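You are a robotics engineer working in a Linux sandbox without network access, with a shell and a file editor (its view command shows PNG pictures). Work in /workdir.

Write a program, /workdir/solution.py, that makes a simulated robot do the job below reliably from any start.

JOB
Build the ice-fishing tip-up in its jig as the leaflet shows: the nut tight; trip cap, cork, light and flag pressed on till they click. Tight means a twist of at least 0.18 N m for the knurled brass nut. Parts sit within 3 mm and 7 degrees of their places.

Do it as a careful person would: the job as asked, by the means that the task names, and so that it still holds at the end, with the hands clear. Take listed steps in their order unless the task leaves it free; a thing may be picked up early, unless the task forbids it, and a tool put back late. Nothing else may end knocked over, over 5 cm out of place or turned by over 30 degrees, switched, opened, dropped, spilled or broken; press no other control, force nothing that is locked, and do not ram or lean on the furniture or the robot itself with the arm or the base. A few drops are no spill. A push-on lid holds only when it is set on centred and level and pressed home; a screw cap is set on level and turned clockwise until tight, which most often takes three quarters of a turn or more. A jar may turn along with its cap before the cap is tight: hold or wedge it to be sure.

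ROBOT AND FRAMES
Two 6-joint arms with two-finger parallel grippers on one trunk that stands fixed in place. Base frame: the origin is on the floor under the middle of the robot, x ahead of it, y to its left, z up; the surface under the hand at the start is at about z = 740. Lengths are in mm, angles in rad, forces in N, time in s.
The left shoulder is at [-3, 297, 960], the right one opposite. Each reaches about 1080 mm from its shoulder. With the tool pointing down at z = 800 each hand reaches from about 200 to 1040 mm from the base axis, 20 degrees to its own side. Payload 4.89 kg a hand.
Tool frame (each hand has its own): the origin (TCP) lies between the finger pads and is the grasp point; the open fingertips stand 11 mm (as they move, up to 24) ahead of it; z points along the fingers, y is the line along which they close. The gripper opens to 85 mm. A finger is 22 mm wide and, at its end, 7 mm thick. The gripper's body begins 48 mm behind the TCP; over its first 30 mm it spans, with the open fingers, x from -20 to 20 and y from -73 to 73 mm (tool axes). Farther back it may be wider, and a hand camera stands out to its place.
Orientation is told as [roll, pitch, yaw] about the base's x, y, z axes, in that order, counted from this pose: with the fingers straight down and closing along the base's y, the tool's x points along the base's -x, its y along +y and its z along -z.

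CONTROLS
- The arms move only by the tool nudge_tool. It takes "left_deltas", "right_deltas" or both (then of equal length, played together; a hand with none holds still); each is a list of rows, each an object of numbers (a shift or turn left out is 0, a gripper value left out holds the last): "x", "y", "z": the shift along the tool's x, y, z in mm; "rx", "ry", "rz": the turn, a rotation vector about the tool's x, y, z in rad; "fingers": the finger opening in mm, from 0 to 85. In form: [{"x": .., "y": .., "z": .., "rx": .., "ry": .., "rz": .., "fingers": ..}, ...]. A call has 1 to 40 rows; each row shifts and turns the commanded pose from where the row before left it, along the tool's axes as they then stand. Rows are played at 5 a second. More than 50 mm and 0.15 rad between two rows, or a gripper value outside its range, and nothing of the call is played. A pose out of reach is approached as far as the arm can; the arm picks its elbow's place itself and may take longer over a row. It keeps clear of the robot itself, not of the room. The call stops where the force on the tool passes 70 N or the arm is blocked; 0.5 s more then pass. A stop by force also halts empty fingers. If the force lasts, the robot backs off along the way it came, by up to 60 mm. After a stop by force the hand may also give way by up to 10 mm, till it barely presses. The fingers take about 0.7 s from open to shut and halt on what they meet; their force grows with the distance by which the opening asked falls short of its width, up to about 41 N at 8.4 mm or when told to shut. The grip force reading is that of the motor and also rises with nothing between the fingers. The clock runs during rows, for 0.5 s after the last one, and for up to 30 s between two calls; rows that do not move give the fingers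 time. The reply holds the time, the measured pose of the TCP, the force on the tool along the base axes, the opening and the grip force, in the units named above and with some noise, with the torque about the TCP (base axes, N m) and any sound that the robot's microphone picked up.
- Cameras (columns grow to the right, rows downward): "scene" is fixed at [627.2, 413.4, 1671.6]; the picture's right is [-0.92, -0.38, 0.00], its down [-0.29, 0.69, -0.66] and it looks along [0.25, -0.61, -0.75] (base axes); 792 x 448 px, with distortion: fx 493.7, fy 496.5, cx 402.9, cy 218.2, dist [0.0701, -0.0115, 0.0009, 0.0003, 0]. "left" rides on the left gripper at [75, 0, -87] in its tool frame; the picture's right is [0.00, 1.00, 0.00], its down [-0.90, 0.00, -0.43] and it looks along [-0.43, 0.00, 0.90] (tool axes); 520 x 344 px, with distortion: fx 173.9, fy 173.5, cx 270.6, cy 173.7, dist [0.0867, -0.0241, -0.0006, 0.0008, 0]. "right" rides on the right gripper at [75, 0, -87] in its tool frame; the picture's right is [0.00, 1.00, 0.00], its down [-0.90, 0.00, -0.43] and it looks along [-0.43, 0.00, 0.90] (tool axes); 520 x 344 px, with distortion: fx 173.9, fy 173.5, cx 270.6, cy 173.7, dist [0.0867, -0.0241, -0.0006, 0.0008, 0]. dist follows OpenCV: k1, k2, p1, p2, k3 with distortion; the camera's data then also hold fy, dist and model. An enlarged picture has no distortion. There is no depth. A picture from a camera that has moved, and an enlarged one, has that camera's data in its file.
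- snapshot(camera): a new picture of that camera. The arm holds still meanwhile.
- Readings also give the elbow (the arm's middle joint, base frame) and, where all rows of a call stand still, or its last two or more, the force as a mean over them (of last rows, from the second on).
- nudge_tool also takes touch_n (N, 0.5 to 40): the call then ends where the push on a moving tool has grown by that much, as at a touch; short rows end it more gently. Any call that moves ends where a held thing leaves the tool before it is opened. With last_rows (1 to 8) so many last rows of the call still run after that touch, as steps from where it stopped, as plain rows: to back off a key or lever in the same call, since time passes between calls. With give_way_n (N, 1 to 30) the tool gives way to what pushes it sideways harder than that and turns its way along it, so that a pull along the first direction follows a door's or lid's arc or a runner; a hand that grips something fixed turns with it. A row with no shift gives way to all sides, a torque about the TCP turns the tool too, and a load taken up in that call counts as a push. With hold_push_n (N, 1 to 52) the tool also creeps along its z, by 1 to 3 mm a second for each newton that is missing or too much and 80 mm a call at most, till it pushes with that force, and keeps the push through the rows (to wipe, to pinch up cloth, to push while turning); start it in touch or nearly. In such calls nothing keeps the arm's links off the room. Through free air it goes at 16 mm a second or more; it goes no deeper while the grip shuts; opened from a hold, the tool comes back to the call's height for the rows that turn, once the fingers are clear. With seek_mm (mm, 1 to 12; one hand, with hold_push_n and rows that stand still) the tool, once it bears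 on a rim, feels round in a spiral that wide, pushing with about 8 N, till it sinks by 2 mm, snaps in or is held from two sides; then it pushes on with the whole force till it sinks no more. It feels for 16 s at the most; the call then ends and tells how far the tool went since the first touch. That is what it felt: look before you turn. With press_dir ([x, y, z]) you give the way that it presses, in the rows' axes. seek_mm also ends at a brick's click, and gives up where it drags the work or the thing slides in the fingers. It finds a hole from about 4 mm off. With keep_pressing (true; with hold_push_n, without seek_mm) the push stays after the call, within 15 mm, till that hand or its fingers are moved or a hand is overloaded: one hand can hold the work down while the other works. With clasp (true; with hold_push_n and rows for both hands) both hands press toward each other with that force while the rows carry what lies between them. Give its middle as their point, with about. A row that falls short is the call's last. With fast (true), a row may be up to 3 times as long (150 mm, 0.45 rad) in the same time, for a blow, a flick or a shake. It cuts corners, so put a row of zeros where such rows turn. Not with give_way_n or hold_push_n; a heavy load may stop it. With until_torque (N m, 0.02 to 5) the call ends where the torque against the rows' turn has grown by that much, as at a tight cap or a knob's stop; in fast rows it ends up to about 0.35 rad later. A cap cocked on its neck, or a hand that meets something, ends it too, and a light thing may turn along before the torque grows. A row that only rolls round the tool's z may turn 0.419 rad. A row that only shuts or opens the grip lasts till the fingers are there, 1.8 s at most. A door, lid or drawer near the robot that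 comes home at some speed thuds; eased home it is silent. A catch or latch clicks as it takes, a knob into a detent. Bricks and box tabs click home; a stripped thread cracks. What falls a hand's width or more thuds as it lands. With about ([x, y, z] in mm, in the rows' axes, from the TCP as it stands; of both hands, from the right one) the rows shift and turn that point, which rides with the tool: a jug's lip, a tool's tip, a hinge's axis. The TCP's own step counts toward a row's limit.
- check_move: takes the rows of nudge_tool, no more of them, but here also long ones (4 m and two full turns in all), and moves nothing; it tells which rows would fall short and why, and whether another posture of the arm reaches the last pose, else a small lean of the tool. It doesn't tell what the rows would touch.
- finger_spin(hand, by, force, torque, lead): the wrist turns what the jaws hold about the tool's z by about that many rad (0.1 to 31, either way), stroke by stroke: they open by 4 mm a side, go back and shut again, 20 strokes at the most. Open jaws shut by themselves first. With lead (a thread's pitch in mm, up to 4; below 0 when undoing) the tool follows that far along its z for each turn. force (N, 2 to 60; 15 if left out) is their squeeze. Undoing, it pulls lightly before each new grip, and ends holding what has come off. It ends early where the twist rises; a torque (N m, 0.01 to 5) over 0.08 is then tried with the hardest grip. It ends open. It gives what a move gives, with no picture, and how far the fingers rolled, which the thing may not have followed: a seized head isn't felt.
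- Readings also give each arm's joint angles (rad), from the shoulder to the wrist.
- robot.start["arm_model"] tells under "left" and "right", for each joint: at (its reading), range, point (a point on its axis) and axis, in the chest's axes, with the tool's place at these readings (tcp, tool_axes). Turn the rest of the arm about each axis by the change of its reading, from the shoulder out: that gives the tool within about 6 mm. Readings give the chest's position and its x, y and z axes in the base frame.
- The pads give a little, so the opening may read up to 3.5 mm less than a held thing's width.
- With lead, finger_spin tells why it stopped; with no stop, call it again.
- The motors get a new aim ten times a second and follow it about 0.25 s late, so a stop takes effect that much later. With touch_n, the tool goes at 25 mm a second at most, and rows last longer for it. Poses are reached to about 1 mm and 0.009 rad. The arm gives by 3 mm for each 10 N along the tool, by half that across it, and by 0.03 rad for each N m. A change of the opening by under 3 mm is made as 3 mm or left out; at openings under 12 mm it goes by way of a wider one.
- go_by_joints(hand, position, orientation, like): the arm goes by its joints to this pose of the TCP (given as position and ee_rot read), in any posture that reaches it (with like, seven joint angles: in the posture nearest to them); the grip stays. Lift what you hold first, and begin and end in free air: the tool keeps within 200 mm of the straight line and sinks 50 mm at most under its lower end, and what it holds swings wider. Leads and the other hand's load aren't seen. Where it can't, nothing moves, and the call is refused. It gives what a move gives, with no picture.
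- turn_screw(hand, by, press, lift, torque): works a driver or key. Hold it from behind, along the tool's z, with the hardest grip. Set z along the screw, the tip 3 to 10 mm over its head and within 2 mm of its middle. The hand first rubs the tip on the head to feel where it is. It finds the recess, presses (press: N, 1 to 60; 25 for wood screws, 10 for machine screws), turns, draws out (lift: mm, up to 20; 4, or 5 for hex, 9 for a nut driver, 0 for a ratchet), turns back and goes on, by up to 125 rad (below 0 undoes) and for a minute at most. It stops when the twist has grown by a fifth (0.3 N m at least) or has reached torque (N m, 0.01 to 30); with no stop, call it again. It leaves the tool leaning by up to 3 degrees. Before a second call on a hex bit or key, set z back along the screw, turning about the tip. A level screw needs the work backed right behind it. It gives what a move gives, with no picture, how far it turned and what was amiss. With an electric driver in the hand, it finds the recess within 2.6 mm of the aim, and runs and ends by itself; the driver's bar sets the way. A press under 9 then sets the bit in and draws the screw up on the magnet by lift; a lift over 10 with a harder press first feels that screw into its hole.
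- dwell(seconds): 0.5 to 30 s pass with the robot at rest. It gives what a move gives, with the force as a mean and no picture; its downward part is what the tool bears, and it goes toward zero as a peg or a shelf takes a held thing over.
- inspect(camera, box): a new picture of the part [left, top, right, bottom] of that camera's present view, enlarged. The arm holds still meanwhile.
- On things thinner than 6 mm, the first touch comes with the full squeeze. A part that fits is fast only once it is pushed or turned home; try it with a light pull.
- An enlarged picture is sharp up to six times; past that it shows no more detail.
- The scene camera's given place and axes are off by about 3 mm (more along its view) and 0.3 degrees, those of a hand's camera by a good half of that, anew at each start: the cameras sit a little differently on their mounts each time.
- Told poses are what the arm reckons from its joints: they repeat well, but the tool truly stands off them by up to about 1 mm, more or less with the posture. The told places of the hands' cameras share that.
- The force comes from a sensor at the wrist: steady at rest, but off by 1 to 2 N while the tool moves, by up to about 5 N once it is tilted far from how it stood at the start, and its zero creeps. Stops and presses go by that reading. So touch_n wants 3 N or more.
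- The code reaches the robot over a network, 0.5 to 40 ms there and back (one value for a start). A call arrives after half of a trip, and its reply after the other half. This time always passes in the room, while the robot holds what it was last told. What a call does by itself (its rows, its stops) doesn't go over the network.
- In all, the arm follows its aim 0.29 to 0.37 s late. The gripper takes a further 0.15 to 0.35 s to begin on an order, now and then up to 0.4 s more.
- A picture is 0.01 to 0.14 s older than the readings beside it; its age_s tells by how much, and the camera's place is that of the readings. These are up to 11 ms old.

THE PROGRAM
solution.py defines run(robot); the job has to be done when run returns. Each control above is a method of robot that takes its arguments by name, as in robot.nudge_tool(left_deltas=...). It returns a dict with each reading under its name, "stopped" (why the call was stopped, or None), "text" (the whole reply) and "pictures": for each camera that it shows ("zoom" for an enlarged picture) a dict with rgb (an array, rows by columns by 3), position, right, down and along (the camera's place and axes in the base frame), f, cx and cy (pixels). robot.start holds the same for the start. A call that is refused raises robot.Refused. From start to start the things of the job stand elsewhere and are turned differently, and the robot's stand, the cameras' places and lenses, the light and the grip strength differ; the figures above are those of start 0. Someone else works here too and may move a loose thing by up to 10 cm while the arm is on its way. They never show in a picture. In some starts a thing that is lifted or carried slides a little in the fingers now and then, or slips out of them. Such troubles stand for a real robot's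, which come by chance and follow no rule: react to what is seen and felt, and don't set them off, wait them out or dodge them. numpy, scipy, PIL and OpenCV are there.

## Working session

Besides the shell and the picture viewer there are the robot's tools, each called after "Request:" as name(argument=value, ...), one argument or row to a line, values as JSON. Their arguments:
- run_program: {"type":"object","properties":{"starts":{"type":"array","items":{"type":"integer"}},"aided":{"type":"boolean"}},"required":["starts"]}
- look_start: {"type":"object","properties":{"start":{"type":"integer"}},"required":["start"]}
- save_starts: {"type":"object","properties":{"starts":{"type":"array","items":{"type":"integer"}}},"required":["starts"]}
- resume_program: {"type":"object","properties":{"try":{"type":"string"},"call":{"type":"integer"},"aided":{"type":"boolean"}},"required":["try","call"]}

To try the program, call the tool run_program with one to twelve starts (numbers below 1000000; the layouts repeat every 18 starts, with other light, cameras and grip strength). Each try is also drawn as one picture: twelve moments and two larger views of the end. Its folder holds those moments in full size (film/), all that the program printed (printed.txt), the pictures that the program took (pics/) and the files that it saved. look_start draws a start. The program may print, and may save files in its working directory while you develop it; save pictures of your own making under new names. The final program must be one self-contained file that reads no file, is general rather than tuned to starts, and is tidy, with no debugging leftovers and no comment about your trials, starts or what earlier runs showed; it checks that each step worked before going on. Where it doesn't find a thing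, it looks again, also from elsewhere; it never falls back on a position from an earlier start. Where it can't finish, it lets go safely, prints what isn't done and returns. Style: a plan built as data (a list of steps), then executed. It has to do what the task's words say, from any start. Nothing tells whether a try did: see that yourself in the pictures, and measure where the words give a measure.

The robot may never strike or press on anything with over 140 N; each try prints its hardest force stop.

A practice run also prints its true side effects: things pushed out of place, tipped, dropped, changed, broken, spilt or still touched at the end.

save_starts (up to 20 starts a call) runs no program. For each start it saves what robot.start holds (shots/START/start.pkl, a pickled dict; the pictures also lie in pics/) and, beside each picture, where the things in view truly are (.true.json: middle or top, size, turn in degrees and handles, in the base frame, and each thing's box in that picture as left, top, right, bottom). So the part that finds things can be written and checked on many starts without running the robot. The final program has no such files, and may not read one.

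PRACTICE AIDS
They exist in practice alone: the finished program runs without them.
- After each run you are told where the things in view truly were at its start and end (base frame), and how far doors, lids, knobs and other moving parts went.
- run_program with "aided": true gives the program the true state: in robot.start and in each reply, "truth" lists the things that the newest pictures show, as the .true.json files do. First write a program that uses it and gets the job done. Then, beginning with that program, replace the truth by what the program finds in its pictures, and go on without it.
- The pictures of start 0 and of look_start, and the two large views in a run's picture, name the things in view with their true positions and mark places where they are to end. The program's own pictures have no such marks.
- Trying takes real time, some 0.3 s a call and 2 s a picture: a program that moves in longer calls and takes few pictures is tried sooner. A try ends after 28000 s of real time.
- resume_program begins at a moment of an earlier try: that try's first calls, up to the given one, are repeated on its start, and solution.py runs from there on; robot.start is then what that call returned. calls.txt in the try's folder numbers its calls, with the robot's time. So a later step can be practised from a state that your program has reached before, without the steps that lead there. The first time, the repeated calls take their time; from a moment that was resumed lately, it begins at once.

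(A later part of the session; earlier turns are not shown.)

```bash
cd /workdir && cat src/25_plan.py src/30_sight.py
```

```text
# ---------------------------------------------------------------------------
# The leaflet, step by step.
# ---------------------------------------------------------------------------

@dataclass(frozen=True, eq=False)
class Step:
    """The part goes to seat, a pose in the frame of base. It first engages entry mm above that."""
    part: Thing
    base: Thing
    seat: np.ndarray
    entry: float
    finish: str

    def goal(self, bench):
        return bench.poses[self.base] @ self.seat


PLAN = [
    Step(SHAFT, JIG, shift(z=5), 24, "lay"),
    Step(SPOOL, SHAFT, shift(z=29.7), 129, "lay"),
    Step(RED_WASHER, SHAFT, shift(z=66), 93, "lay"),
    Step(TUBE, SHAFT, shift(z=70), 89, "lay"),
    Step(PALE_STICK, SHAFT, shift(z=106) @ turn(Z, 90), 53, "lay"),
    Step(ORANGE_STICK, SHAFT, shift(z=106) @ turn(Z, 180), 43, "lay"),
    Step(STEEL_WASHER, SHAFT, shift(z=126), 33, "lay"),
    Step(NUT, SHAFT, shift(z=130), 29, "screw"),
    Step(CAP, SHAFT, shift(z=149.5), 9, "press"),
    Step(CORK, ORANGE_STICK, shift(PEG_HOLES["white"], 0, 6), 14, "press"),
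    Step(LIGHT, ORANGE_STICK, shift(PEG_HOLES["green"], 0, 6), 14, "press"),
    Step(FLAG, ORANGE_STICK, shift(PEG_HOLES["red"], 0, 6), 14, "press"),
]
# ---------------------------------------------------------------------------
# Sight: match the shapes to pictures, first by colour and then by edges.
# ---------------------------------------------------------------------------

# Colours from lit to shaded: log lightness, log red / green and log green / blue, less those of the mat.
SWATCHES = {
    "mat": [(0.15, 0.02, -0.02), (-0.6, -0.05, 0.06)],
    "black": [(-0.25, 0.21, -0.17), (-1.1, 0.2, -0.1), (-2.2, 0.15, 0.15), (-1.5, 0.55, 0.1)],
    "brass": [(0.38, 0.31, 0.05), (-0.1, 0.42, 0.5), (-0.7, 0.53, 1.4)],
    "green": [(0.1, -0.25, 0.3), (-0.1, -0.6, 0.42), (-0.5, -1.0, 0.65), (-1.3, -0.5, 0.8)],
    "orange": [(0.3, 0.55, 0.03), (0.0, 0.85, 0.05), (-0.5, 0.88, 0.65), (-0.8, 0.93, 1.4)],
    "pale": [(0.48, 0.3, 0.0), (0.2, 0.37, 0.06), (-0.3, 0.4, 0.22)],
    "paper": [(0.65, 0.23, -0.13), (0.15, 0.29, -0.06), (-0.5, 0.33, 0.03), (-1.2, 0.42, 0.2)],
    "red": [(0.08, 0.8, -0.13), (-0.25, 1.25, -0.06), (-0.85, 1.65, 0.22)],
    "steel": [(0.55, 0.2, -0.17), (0.0, 0.22, -0.15), (-0.4, 0.42, 0.15)],
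    "umber": [(0.1, 0.42, 0.02), (-0.8, 0.58, 0.34), (-1.3, 0.68, 0.65)],
    "white": [(0.65, 0.23, -0.13), (0.15, 0.25, -0.08), (-0.3, 0.27, -0.03)],
    "wood": [(0.25, 0.57, 0.03), (-0.2, 0.72, 0.29), (-0.6, 0.82, 0.65), (-1.0, 0.9, 1.3)],
}
SWATCH_SPREAD = np.array([0.3, 0.13, 0.13], np.float32)
COLOURS = list(SWATCHES)


def bilinear(image, uv):
    return cv2.remap(image, uv.astype(np.float32), None, cv2.INTER_LINEAR, borderMode=cv2.BORDER_REPLICATE)


@lru_cache(maxsize=None)
def likeness_table():
    """How much each tint of a 64-step cube is like each colour, from 0 to 1."""
    cube = np.stack(np.meshgrid(*[np.arange(64, dtype=np.float32)] * 3, indexing="ij"), axis=-1).reshape(-1, 3)
    tints = (cube * (0.06, 0.05, 0.05) + (-2.5, -1.3, -0.9)) / SWATCH_SPREAD
    slack = 1 + 0.8 * np.clip(-0.5 - tints[:, 0] * SWATCH_SPREAD[0], 0, 1.5)
    table = []
    for colour, swatches in SWATCHES.items():
        nodes = np.array(swatches) / SWATCH_SPREAD
        squares = [((tints - a - np.outer(np.clip((tints - a) @ (b - a) / ((b - a) @ (b - a)), 0, 1), b - a)) ** 2).sum(axis=1)
                   for a, b in zip(nodes, nodes[1:])]
        table.append(1 / (1 + (np.minimum.reduce(squares) / (1 if colour == "mat" else slack ** 2)) ** 2))
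    table = np.array(table, np.float32)
    table[1:] *= 1 - table[0]
    return table


class View:
    """One undistorted picture from the hand; covers are (shape, pose) pairs that may stand in front."""

    def __init__(self, picture, tool, mount, fingers):
        self.rgb, self.focal = picture["rgb"], picture["f"]
        self.centre = np.array([picture["cx"], picture["cy"]]) - 0.5
        self.size = np.array(self.rgb.shape[1::-1])
        self.tool, self.camera = tool, tool @ mount
        self.fingers, self.covers = (fingers, tool), []

    @property
    def eye(self):
        return self.camera[:3, 3]

    def local(self, points):
        return (points - self.eye) @ self.camera[:3, :3]

    def project(self, points):
        local = self.local(points)
        return local[..., :2] / np.maximum(local[..., 2:], 1.0) * self.focal + self.centre

    def inside(self, uv, border=1):
        return ((uv >= border) & (uv <= self.size - 1 - border)).all(axis=-1)

    def sees(self, points, border=1):
        seen = self.inside(self.project(points), border)
        for shape, pose in [self.fingers] + self.covers:
            back = inverse(pose)
            seen[seen] = ~shape.hides(carry(back, points[seen]), carry(back, self.eye))
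        return seen

    @cached_property
    def smooth(self):
        """A picture in which equal contrasts count alike in light and shade."""
        return cv2.GaussianBlur(np.log(self.rgb.astype(np.float32) + 40), (0, 0), 1.0)

    @cached_property
    def tints(self):
        """Each pixel's place in the likeness table; the mat serves as the grey card."""
        red, green, blue = cv2.split(np.log(cv2.GaussianBlur(self.rgb, (0, 0), 0.7).astype(np.float32) + 12))
        tint = np.dstack([(red + green + blue) / 3, red - green, green - blue])
        greenish = tint[((tint > (4.0, -0.4, 0.05)) & (tint < (5.4, -0.08, 0.4))).all(axis=2)]
        mat = (4.93, -0.19, 0.18)
        if len(greenish) > 0.04 * red.size:
            mat = np.percentile(greenish[::7, 0], 70), *np.median(greenish[::7, 1:], axis=0)
        cell = np.clip(np.rint((tint - mat - (-2.5, -1.3, -0.9)) / (0.06, 0.05, 0.05)), 0, 63).astype(np.int32)
        return cell @ np.array([4096, 64, 1], np.int32)

    def likeness(self, colour):
        return likeness_table()[COLOURS.index(colour)][self.tints]

    def accounted_for(self):
        """Pixels that show the fingers or a known thing."""
        masks = {}
        for shape, pose in [self.fingers] + self.covers:
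            for solid in shape.solids:
                corners = carry(pose @ solid.pose, solid.hull())
                if (self.local(corners)[:, 2] > 10).any():
                    outline = cv2.convexHull(np.clip(self.project(corners), -2e4, 2e4).astype(np.int32))
                    colour = None if solid is STAND_SHEET else solid.colour
                    mask = masks.setdefault(colour, np.zeros(self.rgb.shape[:2], np.uint8))
                    cv2.fillConvexPoly(mask, outline, 1)
        return np.logical_or.reduce([(cv2.dilate(mask, np.ones((5, 5))) > 0) & (colour is None or self.likeness(colour) > 0.2)
                                     for colour, mask in masks.items()])

    def evidence(self, colours):
        """For each colour and pixel, from -1 (something else) to 1 (that colour), with a rim of zeros."""
        known = self.accounted_for()
        maps = np.array([np.where(known, 0, 2 * self.likeness(colour) - 1) for colour in colours], np.float32)
        return np.pad(maps, ((0, 0), (1, 1), (1, 1)))


class Template:
    """Coloured points on the skin of a thing in a given pose, for trying at many places."""

    DIRECTIONS = np.array([Z] + [carry(turn(Z, a) @ turn(Y, slant), Z) for slant in (20, 42, 66) for a in range(0, 360, 30)])

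    def __init__(self, shape, pose, count=300):
        points, normals, _ = shape.skin
        paint = np.full(len(points), "", "U8")
        for solid, local in zip(shape.solids, shape.local):
            paint[solid.distance(carry(local, points)) < 0.2] = solid.colour or ""
        shown = np.array([np.clip(normals @ d - 0.15, 0, 0.7) * ~shape.hides(points + 0.3 * normals, 1e4 * d)
                          for d in self.DIRECTIONS @ pose[:3, :3]], np.float32)
        keep = np.random.default_rng(0).permutation(np.flatnonzero((paint != "") & (shown.mean(axis=0) > 0.03)))
        self.colours, which, sizes = np.unique(paint[keep], return_inverse=True, return_counts=True)
        rank = np.cumsum(np.eye(len(sizes))[which], axis=0)[np.arange(len(which)), which]
        order = np.argsort(rank / np.sqrt(sizes[which]))[:count]
        self.points, self.shown, self.which = carry(pose, points[keep[order]]), shown[:, keep[order]], which[order]
        self.middle = carry(pose, shape.middle)
        tops = np.flatnonzero((self.shown[0] > 0.5) & (self.which == np.argmax(sizes)))
        crowding = (np.linalg.norm(self.points[tops, None] - self.points[tops], axis=2) < 3 * shape.step).sum(axis=1)
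        self.anchor = tops[np.argmax(crowding)]

    def score(self, sights, places, count=None):
        """Summed evidence, and the weight of the points that tell anything, for places (x, y, yaw in rad)."""
        points, which = self.points[:count].T.astype(np.float32), self.which[:count]
        feet = np.column_stack([places[:, :2], np.full(len(places), TABLE)])
        turns = Rotation.from_rotvec(np.outer(places[:, 2], Z)).as_matrix().reshape(-1, 3, 3)
        total, weight = np.zeros((2, len(places)))
        for view, evidence in sights:
            slack = view.focal * np.linalg.norm(points, axis=0).max() / np.maximum(view.local(feet)[:, 2:], 50)
            near = np.flatnonzero(view.inside(view.project(feet), -slack))
            for some in np.array_split(near, 1 + len(near) * len(which) // 200_000):
                axes = (view.camera[:3, :3].T @ turns[some]).astype(np.float32)
                local = axes @ points + view.local(feet[some]).astype(np.float32)[:, :, None]
                towards = np.einsum("mi,mij->mj", view.eye - feet[some] - self.middle, turns[some])
                shown = self.shown[np.argmax(towards @ self.DIRECTIONS.T, axis=1), :count] / len(which)
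                depth = np.maximum(local[:, 2], 1) / view.focal
                u, v = (np.clip(local[:, i] / depth + view.centre[i] + 1.5, 0, view.size[i] + 1).astype(int) for i in (0, 1))
                values = evidence[which, v, u]
                total[some] += (shown * values).sum(axis=1)
                weight[some] += (shown * (values != 0)).sum(axis=1)
        return total, weight


@lru_cache(maxsize=None)
def rest_template(thing, rest):
    return Template(thing.shape, thing.laid(rest))


def colour_matches(views, thing, rest, area, count=4):
    """Distinct poses in an area (a convex outline) at which the thing's colours fit best."""
    template, step = rest_template(thing, rest), thing.shape.step
    sights = [(view, view.evidence(template.colours)) for view in views]
    anchor = template.points[template.anchor]
    seeds = grid_in(area, step, TABLE + anchor[2])
    lit = np.zeros(len(seeds), bool)
    for view, evidence in sights:
        u, v = np.clip(view.project(seeds) + 1.5, 0, view.size + 1).astype(int).T
        lit |= evidence[template.which[template.anchor], v, u] > 0
    yaws = np.radians(spaced(0, rest.period, min(15, math.degrees(step / thing.shape.radius))))
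    if not lit.any():
        return []
    places = np.vstack([np.column_stack([seeds[lit, :2] - carry(turn(Z, math.degrees(yaw)), anchor)[:2], np.full(lit.sum(), yaw)])
                        for yaw in yaws])
    for points, kept in ((20, 12000), (70, 3000), (None, 3000)):
        total, weight = template.score(sights, places, points)
        places = places[np.argsort(-total / np.sqrt(weight + 0.2))[:kept]]
    matches = []
    while len(places) and len(matches) < count:
        x, y, yaw = places[0]
        matches.append(shift(x, y, TABLE) @ turn(Z, math.degrees(yaw)) @ thing.laid(rest))
        turned = np.abs(np.sin((places[:, 2] - yaw) * 180 / max(rest.period, 1))) > 0.2
        places = places[turned | (np.hypot(places[:, 0] - x, places[:, 1] - y) > max(12, 0.2 * thing.shape.radius))]
    return matches


def colour_support(views, shape, pose):
    """From -1 to 1: how well the pictures show the shape's colours at that pose; little in sight counts little."""
    foot = shift(*carry(pose, shape.middle)[:2], TABLE)
    template = Template(shape, inverse(foot) @ pose)
    total, weight = template.score([(v, v.evidence(template.colours)) for v in views], np.array([[*foot[:2, 3], 0]]))
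    return float(total[0] / (weight[0] + 0.06))


def mat_outline(views, centre, radius):
    """Convex outline of the work mat, as far as it lies within a radius."""
    cells = np.stack(np.meshgrid(*[np.arange(c - radius, c + radius, 8.0) for c in centre[:2]], [TABLE]), axis=-1)[:, :, 0]
    votes = np.zeros(cells.shape[:2], np.float32)
    for view in views:
        uv = view.project(cells)
        votes += view.inside(uv) * (bilinear(view.likeness("mat"), uv) > 0.7)
    green = (votes > 0) & (np.linalg.norm(cells[..., :2] - centre[:2], axis=2) < radius)
    _, labels = cv2.connectedComponents(cv2.morphologyEx(green.astype(np.uint8), cv2.MORPH_OPEN, np.ones((5, 5))))
    largest = labels == 1 + np.argmax(np.bincount(labels.ravel(), minlength=2)[1:])
    return outline_of(cells[largest]) if largest.any() else None


def edge_matches(view, shape, pose, reach):
    """For the shape's edges: points, picture normals, distances (mm) to the picture's edges, strengths."""
    points, tangents = shape.edges(carry(inverse(pose), view.eye))
    points, tangents = carry(pose, points), tangents @ pose[:3, :3].T
    seen = view.sees(points, 3)
    points, tangents = points[seen], tangents[seen]
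    if len(points) < 5:
        return None
    uv = view.project(points)
    along = unit(view.project(points + 0.1 * tangents) - uv)
    normals = along[:, ::-1] * (1, -1)
    scale = view.local(points)[:, 2] / view.focal
    span = max(2.0, reach / np.median(scale))
    pitch = max(0.5, span / 24)
    offsets = np.arange(-round(span / pitch) - 2, round(span / pitch) + 3) * pitch
    lines = uv[:, None] + offsets[:, None] * normals[:, None]
    profile = sum(bilinear(view.smooth, lines + k * along[:, None]) for k in (-1.5, 0, 1.5)) / 3
    slope = np.linalg.norm(profile[:, 2:] - profile[:, :-2], axis=2) / min(2 * pitch, 3)
    left, middle, right = slope[:, :-2], slope[:, 1:-1], slope[:, 2:]
    offsets = offsets[2:-2]
    merit = np.where((middle >= left) & (middle > right), np.sqrt(middle), 0) * np.exp(-(offsets / span) ** 2)
    at = np.arange(len(points)), merit.argmax(axis=1)
    bend = np.minimum(left[at] - 2 * middle[at] + right[at], -1e-9)
    found = offsets[at[1]] + pitch * np.clip((left[at] - right[at]) / (2 * bend), -0.5, 0.5)
    strength = np.where(merit[at] > 0, np.clip((middle[at] - 0.012) / 0.06, 0, 1), 0)
    return points, normals, found * scale, strength, span * np.median(scale)


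def edge_gradients(view, points, normals):
    """Direction (base frame) in which moving each point moves it along its picture normal."""
    local = view.local(points)
    return np.column_stack([normals, -(normals * local[:, :2]).sum(axis=1) / local[:, 2]]) @ view.camera[:3, :3].T


def twisted(pose, point, twist):
    return shift(*twist[:3]) @ about(point, turn(np.degrees(twist[3:6]))) @ pose


def robust_step(rows, gaps, trust, reach, stiffness, moved):
    """Least squares that lets go of stray matches and keeps near the first guess."""
    step = np.zeros(len(moved))
    for tolerance in (1.0, 0.6, 0.4, 0.3):
        weight = trust / (1 + ((gaps - rows @ step) / (tolerance * reach)) ** 2) ** 2
        step = np.linalg.solve(rows.T @ (rows * weight[:, None]) + stiffness, rows.T @ (gaps * weight) - stiffness @ moved)
    return step


def fit_edges(views, shape, pose, give, within=4.0, axes=np.eye(3)):
    """Move a pose till the shape's edges lie on the pictures' edges.

    give tells how far it may plausibly be off along (mm) and about (degrees) the three axes.
    """
    both = np.kron(np.eye(2), axes)
    stiffness = both @ np.diag(1 / np.r_[give[:3], np.radians(give[3:])] ** 2) @ both.T
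    moved = np.zeros(6)
    for reach in np.geomspace(within, 0.6, 2 + round(2.8 * math.log(within / 0.6))):
        middle = carry(pose, shape.middle)
        matches = [(v, m) for v in views if (m := edge_matches(v, shape, pose, reach))]
        if not matches:
            break
        rows, gaps, trust, spans = [], [], [], []
        for view, (points, normals, gap, strength, span) in matches:
            gradient = edge_gradients(view, points, normals)
            rows.append(np.hstack([gradient, np.cross(points - middle, gradient)]))
            gaps.append(gap)
            trust.append(strength / (0.5 + 0.5 * span) ** 2)
            spans.append(np.full(len(gap), span))
        rows, gaps, trust, spans = (np.concatenate(a) for a in (rows, gaps, trust, spans))
        step = robust_step(rows, gaps, trust, spans, stiffness, moved)
        moved += step
        pose = twisted(pose, middle, step)
    return pose


def edge_support(views, shape, pose, ways=()):
    """Share of the shape's edges that the pictures bear out; with ways, the least share among edges across each."""
    matches = [(view, match) for view in views if (match := edge_matches(view, shape, pose, 1.0))]
    if not matches:
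        return 0.0
    hits = np.concatenate([strength * (np.abs(gap) < 0.5 * span) for _, (_, _, gap, strength, span) in matches])
    gradients = np.vstack([unit(edge_gradients(view, *match[:2])) for view, match in matches])
    weights = [np.ones(len(hits))] + [(gradients @ way) ** 4 for way in ways]
    return float(min((hits @ weight + 0.5) / (weight.sum() + 1) for weight in weights))


def fit_mount(views, shape, pose, mount):
    """Fit a standing thing's pose together with the camera's place on the tool; views need several wrist turns."""
    stiffness = np.diag(1 / np.r_[10, 10, 0.3, np.radians([0.05, 0.05, 3]), 2, 2, 2, np.radians([0.25] * 3)] ** 2)
    moved = np.zeros(12)
    for reach in (5, 4, 3, 3, 2, 2, 1.5, 1.5, 1, 1, 0.7, 0.7):
        middle = carry(pose, shape.middle)
        rows, gaps, trust = [], [], []
        for view in views:
            view.camera = view.tool @ mount
            if match := edge_matches(view, shape, pose, reach):
                points, normals, gap, strength, _ = match
                gradient = edge_gradients(view, points, normals)
                own = -gradient @ view.camera[:3, :3]
                rows.append(np.hstack([gradient, np.cross(points - middle, gradient), own, np.cross(view.local(points), own)]))
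                gaps.append(gap)
                trust.append(strength)
        rows, gaps, trust = (np.concatenate(a) for a in (rows, gaps, trust))
        step = robust_step(rows, gaps, trust, reach, stiffness, moved)
        moved += step
        pose, mount = twisted(pose, middle, step), mount @ shift(*step[6:9]) @ turn(np.degrees(step[9:]))
    return pose, mount
```

```bash
cd /workdir && cat src/40_arm.py src/50_bench.py
```

```text
# ---------------------------------------------------------------------------
# The working arm: its shape, its kinematics and its moves.
# ---------------------------------------------------------------------------

HAND, OTHER_HAND = "right", "left"
PAD_WIDTH = 22.0
LINK_RADIUS = 46.0
CAMERA_MOUNT = shift(75, 0, -87) @ turn(Y, -25.5) @ turn(Z, 90)


def fingertip(opening):
    """How far the fingertips stand ahead of the TCP."""
    return float(np.interp(opening, (0, 20, 28, 40, 60, 72, 85), (23.8, 23.7, 23.3, 22.0, 18.6, 15.3, 11.0)))


def link(start, end, width, thickness):
    """A bar between two points."""
    start, end = np.array(start, float), np.array(end, float)
    ends = (-thickness / 2, np.linalg.norm(end - start) + thickness / 2)
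    return Block(width, thickness, ends, pose=shift(*start) @ swing(Z, end - start))


@lru_cache(maxsize=None)
def fingers_shape(opening):
    half, tip = opening / 2, fingertip(opening)
    solids = [Block(36, 52, (-70, -48)), Block(40, 86, (-106, -66))]
    for side in (-1, 1):
        knuckle = (0, side * (58 + opening / 16), -70 - opening / 4)
        solids += [Block(PAD_WIDTH, (side * half, side * (half + 7.5)), (tip - 38, tip)),
                   Block(20, (side * (half + 7), side * (half + 13.5)), (tip - 50, tip - 7)),
                   link((0, side * 13, -82), (0, side * (half + 8), tip - 47), 36, 13),
                   link(knuckle, (0, side * (half + 25), tip - 51), 28, 14)]
    return Shape(solids, 8)


GRIPPER_BODY = Shape([
    Round((-285, -104), 78), Block((-56, -30), 34, (-126, -84)),
    Block(28, 30, 28, pose=shift(82, 0, -102) @ turn(Y, -25.5)), link((36, 0, -123), (72, 0, -106), 14, 14)], 10)


class Kinematics:
    """A six-joint arm with three parallel middle joints, elbow up."""

    def __init__(self, model, chest):
        used = [0, 1, 3, 4, 5, 6]
        points, axes = np.array(model["point"])[used] + chest, np.array(model["axis"])[used]
        flat = points - np.outer((points - points[0]) @ axes[1], axes[1])
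        self.base, self.limits = points[0], np.array(model["range"])[used]
        self.upper, self.fore = (np.linalg.norm(flat[i + 1] - flat[i]) for i in (1, 2))
        self.aside = (points[4] - points[0]) @ axes[1]
        self.wrist = abs((points[5] - points[4]) @ axes[4])
        self.tool = abs((np.array(model["tcp"]) + chest - points[4]) @ axes[5])
        self.reach = self.upper + self.fore + math.hypot(self.wrist, self.tool)

    def frames(self, q):
        """Elbow, the wrist's three corners and the tool's pose."""
        out = np.array([math.cos(q[0]), math.sin(q[0]), 0])
        side = cross(Z, out)
        upper, fore, axis = (math.sin(a) * out + math.cos(a) * Z
                             for a in (q[1], q[1] + q[2], q[1] + q[2] - q[3] + math.pi / 2))
        elbow = self.base + self.upper * upper
        first = elbow + self.fore * fore
        second = first + self.aside * side
        third = second + self.wrist * axis
        z = math.sin(q[4]) * cross(side, axis) + math.cos(q[4]) * side
        x = -math.cos(q[5]) * axis - math.sin(q[5]) * cross(z, axis)
        pose = np.eye(4)
        pose[:3] = np.column_stack([x, cross(z, x), z, third + self.tool * z])
        return elbow, first, second, third, pose

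    def pose(self, q):
        return self.frames(q)[-1]

    def joints(self, pose, spare=0.0):
        """Joint angles for a pose, or None unless it is reached with some mm to spare."""
        x, z = pose[:3, 0], pose[:3, 2]
        centre = pose[:3, 3] - self.tool * z - self.base
        radius = math.hypot(*centre[:2])
        if radius < 2 * self.aside:
            return None
        pan = math.atan2(centre[1], centre[0]) - math.asin(self.aside / radius)
        out, side = np.array([math.cos(pan), math.sin(pan), 0]), np.array([-math.sin(pan), math.cos(pan), 0])
        if abs(z @ side) > 0.94:
            return None
        axis = unit(cross(z, side))
        first = centre - self.wrist * axis
        far, high = first @ out, first[2]
        span = math.hypot(far, high)
        if not 200 < span < self.upper + self.fore - 4 - spare:
            return None
        elbow = math.acos((span ** 2 - self.upper ** 2 - self.fore ** 2) / (2 * self.upper * self.fore))
        shoulder = math.atan2(far, high) - math.asin(self.fore * math.sin(elbow) / span)
        pitch = shoulder + elbow + math.pi / 2 - math.atan2(axis @ out, axis[2])
        q = np.array([pan, shoulder, elbow, pitch, math.acos(z @ side), math.atan2(axis @ pose[:3, 1], -axis @ x)])
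        margin = 0.03 + spare * 0.01
        return q if ((q > self.limits[:, 0] + margin) & (q < self.limits[:, 1] - margin)).all() else None

    def links(self, q):
        """Points along the middle of the forearm (the first 14) and of the wrist housings."""
        elbow, first, second, third, _ = self.frames(q)
        side, axis = unit(second - first), unit(third - second)
        return np.vstack([np.linspace(elbow, first, 14), np.linspace(first - 20 * side, second, 6),
                          np.linspace(second - 20 * axis, third, 5)])


def straight(start, end, step=40.0, turn_step=0.13):
    """Poses along the straight way to end, without start."""
    twist = turn_of(inverse(start) @ end)
    way = end[:3, 3] - start[:3, 3]
    n = max(1, math.ceil(max(np.linalg.norm(way) / step, np.linalg.norm(twist) / turn_step)))
    return [shift(*(way * k / n)) @ start @ turn(np.degrees(twist) * k / n) for k in range(1, n + 1)]


class Arm:
    """Sends poses to a hand as rows, and keeps its latest readings."""

    def __init__(self, robot, hand):
        self.robot, self.hand = robot, hand
        self.reading = robot.start
        self.aim = self.pose
        self.lens = robot.start["pictures"][hand]
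        self.mount = CAMERA_MOUNT
        self.heard = ""

    def read(self, name):
        return np.array(self.reading[f"{self.hand}_{name}"], float)

    @property
    def pose(self):
        pose = shift(*self.read("position"))
        pose[:3, :3] = Rotation.from_euler("xyz", self.read("ee_rot")).as_matrix()
        return pose @ FINGERS_DOWN

    @property
    def opening(self):
        return float(self.read("width"))

    def call(self, control, **arguments):
        """Run a control; afterwards the commanded pose is taken to lie near the measured one."""
        self.reading = getattr(self.robot, control)(**arguments)
        self.heard += self.reading["text"]
        pose = self.pose
        lead = np.clip(self.aim[:3, 3] - pose[:3, 3], -0.6, 0.6)
        lean = np.clip(turn_of(self.aim @ inverse(pose)), -0.0045, 0.0045)
        self.aim = shift(*lead) @ about(pose[:3, 3], turn(np.degrees(lean))) @ pose
        return self.reading["stopped"]

    def play(self, poses, fingers=None, **options):
        """Go through the poses; tells why the motion was stopped, or None."""
        for first in range(0, len(poses), 40):
            rows = []
            for pose in poses[first:first + 40]:
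                delta = inverse(self.aim) @ pose
                rows.append(dict(zip(("x", "y", "z", "rx", "ry", "rz"), map(float, [*delta[:3, 3], *turn_of(delta)]))))
                self.aim = pose
            if fingers is not None:
                rows[0]["fingers"] = float(fingers)
            if stopped := self.call("nudge_tool", **{f"{self.hand}_deltas": rows}, **options):
                return stopped
        return None

    def line(self, goal, step=40.0, **options):
        return self.play(straight(self.aim, goal, step), **options)

    def settle(self, goal, point=np.zeros(3)):
        """Go to a pose in free air, and work off what a point of the tool's frame is still off by."""
        for attempt in range(4):
            error = carry(goal, point) - carry(self.pose, point)
            if np.linalg.norm(turn_of(goal @ inverse(self.pose))) > 0.009 or np.linalg.norm(error) > 3:
                self.line(goal)
            elif np.linalg.norm(error * (1, 1, 0.6)) > 0.45 + 0.1 * attempt:
                self.line(shift(*0.7 * error) @ self.aim)

    def fingers(self, opening):
        self.play([self.aim], fingers=opening)

    def zoom(self, box):
        """A picture of a part of the camera's frame, as a view that remembers the tool's pose."""
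        picture = self.robot.inspect(camera=self.hand, box=[int(round(v)) for v in box])["pictures"]["zoom"]
        tool = shift(*self.read("position"))
        axes = Rotation.from_matrix(np.column_stack([picture[k] for k in ("right", "down", "along")])).as_matrix()
        tool[:3, :3] = axes @ CAMERA_MOUNT[:3, :3].T
        return View(picture, tool, self.mount, fingers_shape(round(self.opening)))

    def look(self, points, border=8.0):
        """The largest picture that holds the points with a border (mm) round them."""
        local = carry(inverse(self.pose @ self.mount), points)
        local = local[local[:, 2] > 20] if (local[:, 2] > 20).any() else np.array([Z * 100])
        flat = np.clip(local[:, :2] / local[:, 2:], -1.6, 1.6)
        square = np.minimum((flat ** 2).sum(axis=1, keepdims=True), 2.0)
        uv = flat * (1 + self.lens["dist"][0] * square + self.lens["dist"][1] * square ** 2) * self.lens["f"]
        uv += self.lens["cx"], self.lens["cy"]
        size = np.array(self.lens["rgb"].shape[1::-1])
        margin = border * self.lens["f"] / np.median(local[:, 2])
        low, high = np.clip(uv.min(axis=0) - margin, 0, size), np.clip(uv.max(axis=0) + margin, 0, size)
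        half = size / 2 * np.clip(((high - low) / size).max(), 1 / 5.5, 1)
        middle = np.clip((low + high) / 2, half, size - half)
        return self.zoom([*(middle - half), *(middle + half)])
# ---------------------------------------------------------------------------
# The bench: what stands where, how much room the arm has, and ways through the air.
# ---------------------------------------------------------------------------

class Trouble(Exception):
    """Something that keeps a step from being done."""


@dataclass(frozen=True)
class Bench:
    """What is known to stand about, and tool poses at which a grasp has failed.

    Until all is found, floor keeps the arm high.
    """
    kinematics: Kinematics
    poses: dict = field(default_factory=dict)
    stands: tuple = ()
    mat: np.ndarray = None
    floor: float = TABLE
    failures: tuple = ()

    def but(self, changes):
        """The bench as it would be with things moved, or taken away (None)."""
        poses = {thing: pose for thing, pose in {**self.poses, **changes}.items() if pose is not None}
        return replace(self, poses=poses)

    @cached_property
    def covers(self):
        return [(thing.shape, pose) for thing, pose in self.poses.items()] + [(STAND.shape, p) for p in self.stands]

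    @cached_property
    def obstacles(self):
        return self.covers + [(STAND_RIBS, pose) for pose in self.stands]

    @cached_property
    def boxes(self):
        """For all obstacles: the maps from the base frame to their bounding boxes, and the boxes' half sizes."""
        maps = np.array([inverse(pose @ shift(*shape.middle)) for shape, pose in self.obstacles]).reshape(-1, 4, 4)
        return maps, np.array([shape.half for shape, _ in self.obstacles]).reshape(-1, 3)

    def headroom(self, shape, pose):
        """Height of a shape over the table; beside the mat other things may lie."""
        corners = carry(pose, shape.hull)
        low = corners[:, 2].min() - self.floor
        if self.mat is not None and low < 60:
            low = (corners[:, 2] - 30 * (depth_in(self.mat, corners) < -30)).min() - self.floor
        return low

    def room_for(self, shape, pose, far):
        maps, halves = self.boxes
        relative = maps @ pose @ shift(*shape.middle)
        apart = (np.abs(relative[:, :3, 3]) - np.abs(relative[:, :3, :3]) @ shape.half - halves).max(axis=1)
        for i in np.argsort(apart):
            if far < max(apart[i], 0):
                break
            far = gap((shape, pose), self.obstacles[i], far)
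        return far

    def room_round(self, points, far):
        maps, halves = self.boxes
        local = maps[:, :3, :3] @ points.T + maps[:, :3, 3:]
        for i in np.flatnonzero((np.abs(local) < halves[:, :, None] + far).all(axis=1).any(axis=1)):
            shape = self.obstacles[i][0]
            far = shape.nearest(local[i].T + shape.middle, far)
        return far

    def room(self, tool, opening, far=12.0):
        """The least gap round the arm at a pose; its bulkier parts count as nearer than they are."""
        fingers = fingers_shape(round(opening))
        if self.headroom(fingers, tool) < 0.8 or (far := self.room_for(fingers, tool, far)) <= 0:
            return -1.0
        far = min(self.headroom(GRIPPER_BODY, tool), self.room_for(GRIPPER_BODY, tool, far + 5)) - 5
        if far <= 0 or (joints := self.kinematics.joints(tool)) is None:
            return -1.0
        links = self.kinematics.links(joints)
        return min(self.room_round(links, far + LINK_RADIUS + 12) - 12, links[:, 2].min() - self.floor - 15,
                   GRIPPER_BODY.nearest(carry(inverse(tool), links[:14]), far + LINK_RADIUS + 10) - 10) - LINK_RADIUS

    def room_with(self, tool, opening, load, far=12.0):
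        """The same with a load, which is a (shape, pose in the hand) pair or None."""
        far = self.room(tool, opening, far)
        if load is None or far <= 0:
            return far
        shape, pose = load[0], tool @ load[1]
        return self.room_for(shape, pose, min(far, self.headroom(shape, pose)))

    def arc(self, start, end, step):
        """Poses between two sets of joint angles, each a row apart."""
        count = 1
        while True:
            poses = [self.kinematics.pose(q) for q in np.linspace(start, end, count + 1)]
            if all(len(straight(a, b, step, step / 215)) == 1 for a, b in zip(poses, poses[1:])):
                return poses[1:]
            count += 1 + count // 4

    def detours(self, start, goal):
        """Chains of joint angles to go by: direct, ever higher and nearer to the base, then by way of a station."""
        kinematics, random = self.kinematics, np.random.default_rng(0)

        def raised(pose, up, inward, back=0.0):
            way = up * Z + inward * unit((kinematics.base - pose[:3, 3]) * (1, 1, 0))
            return kinematics.joints(shift(*way) @ pose @ shift(z=-back), spare=5)

        yield []
        for up, inward in ((40, 0), (80, 20), (130, 50), (180, 90), (240, 140), (60, 80), (120, 160)):
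            height = min(start[2, 3], goal[2, 3]) + up
            yield [raised(pose, max(0, height - pose[2, 3]), inward * (pose[2, 3] < height)) for pose in (start, goal)]
            yield [raised(start, up, inward), raised(goal, up, inward)]
        azimuth = heading(start[:3, 3] + goal[:3, 3] - 2 * kinematics.base)
        for _ in range(80):
            first, last = (raised(pose, *random.uniform(0, (200, 150, 80))) for pose in (start, goal))
            middle = kinematics.joints(self.station(azimuth, *random.uniform((550, 950), (750, 1150))))
            if first is not None and last is not None:
                yield [first, np.r_[middle[:5], first[5]], np.r_[middle[:5], last[5]], last]

    def route(self, start, roll, goal, opening, load=None):
        """Poses that lead to the goal, or None; tight ways are a last resort and are gone slowly.

        Roll is the wrist's last angle at the start.
        """
        rooms = [self.room_with(pose, opening, load, 25) for pose in (start, goal)]
        first, last = self.kinematics.joints(start, spare=-3), self.kinematics.joints(goal)
        if first is None or last is None:
            return None
        first[5] += 2 * math.pi * round((roll - first[5]) / (2 * math.pi))

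        def is_free(pose, share):
            needed = min(22, *(room - 1 + 0.1 * np.linalg.norm((pose - end)[:3, 3]) for room, end in zip(rooms, (start, goal))))
            return self.room_with(pose, opening, load, 25) >= min(needed, share * needed)

        for share, step, count in ((1, 30, 40), (0.6, 20, 50), (0.3, 12, None)):
            for vias in itertools.islice(self.detours(start, goal), count):
                if all(via is not None for via in vias):
                    chain = [first, *vias, last]
                    poses = [pose for a, b in zip(chain, chain[1:]) for pose in self.arc(a, b, step)][:-1]
                    if all(is_free(pose, share) for pose in poses):
                        return poses + [goal]
        return None

    def station(self, azimuth, radius, height, tilt=0.0):
        """A tool pose in polar terms about the arm's base, tilted outward."""
        return (shift(*self.kinematics.base[:2], height) @ turn(Z, azimuth) @ shift(radius)
                @ turn(Y, -tilt) @ FINGERS_DOWN)

    def area(self, beyond, radius):
        """Outline of the mat and a little beyond, within a radius of the arm's base."""
        points = grid_in(self.mat + beyond * unit(self.mat - self.mat.mean(axis=0)), 10, TABLE)
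        return outline_of(points[np.linalg.norm((points - self.kinematics.base)[:, :2], axis=1) < radius])


def facing(point, azimuth, tilt, roll, distance, aside=10.0):
    """A tool pose that points at a spot from a distance, tilted toward an azimuth."""
    return shift(*point) @ turn(Z, azimuth) @ turn(Y, -tilt) @ turn(Z, roll) @ FINGERS_DOWN @ shift(-aside, 0, -distance)
```

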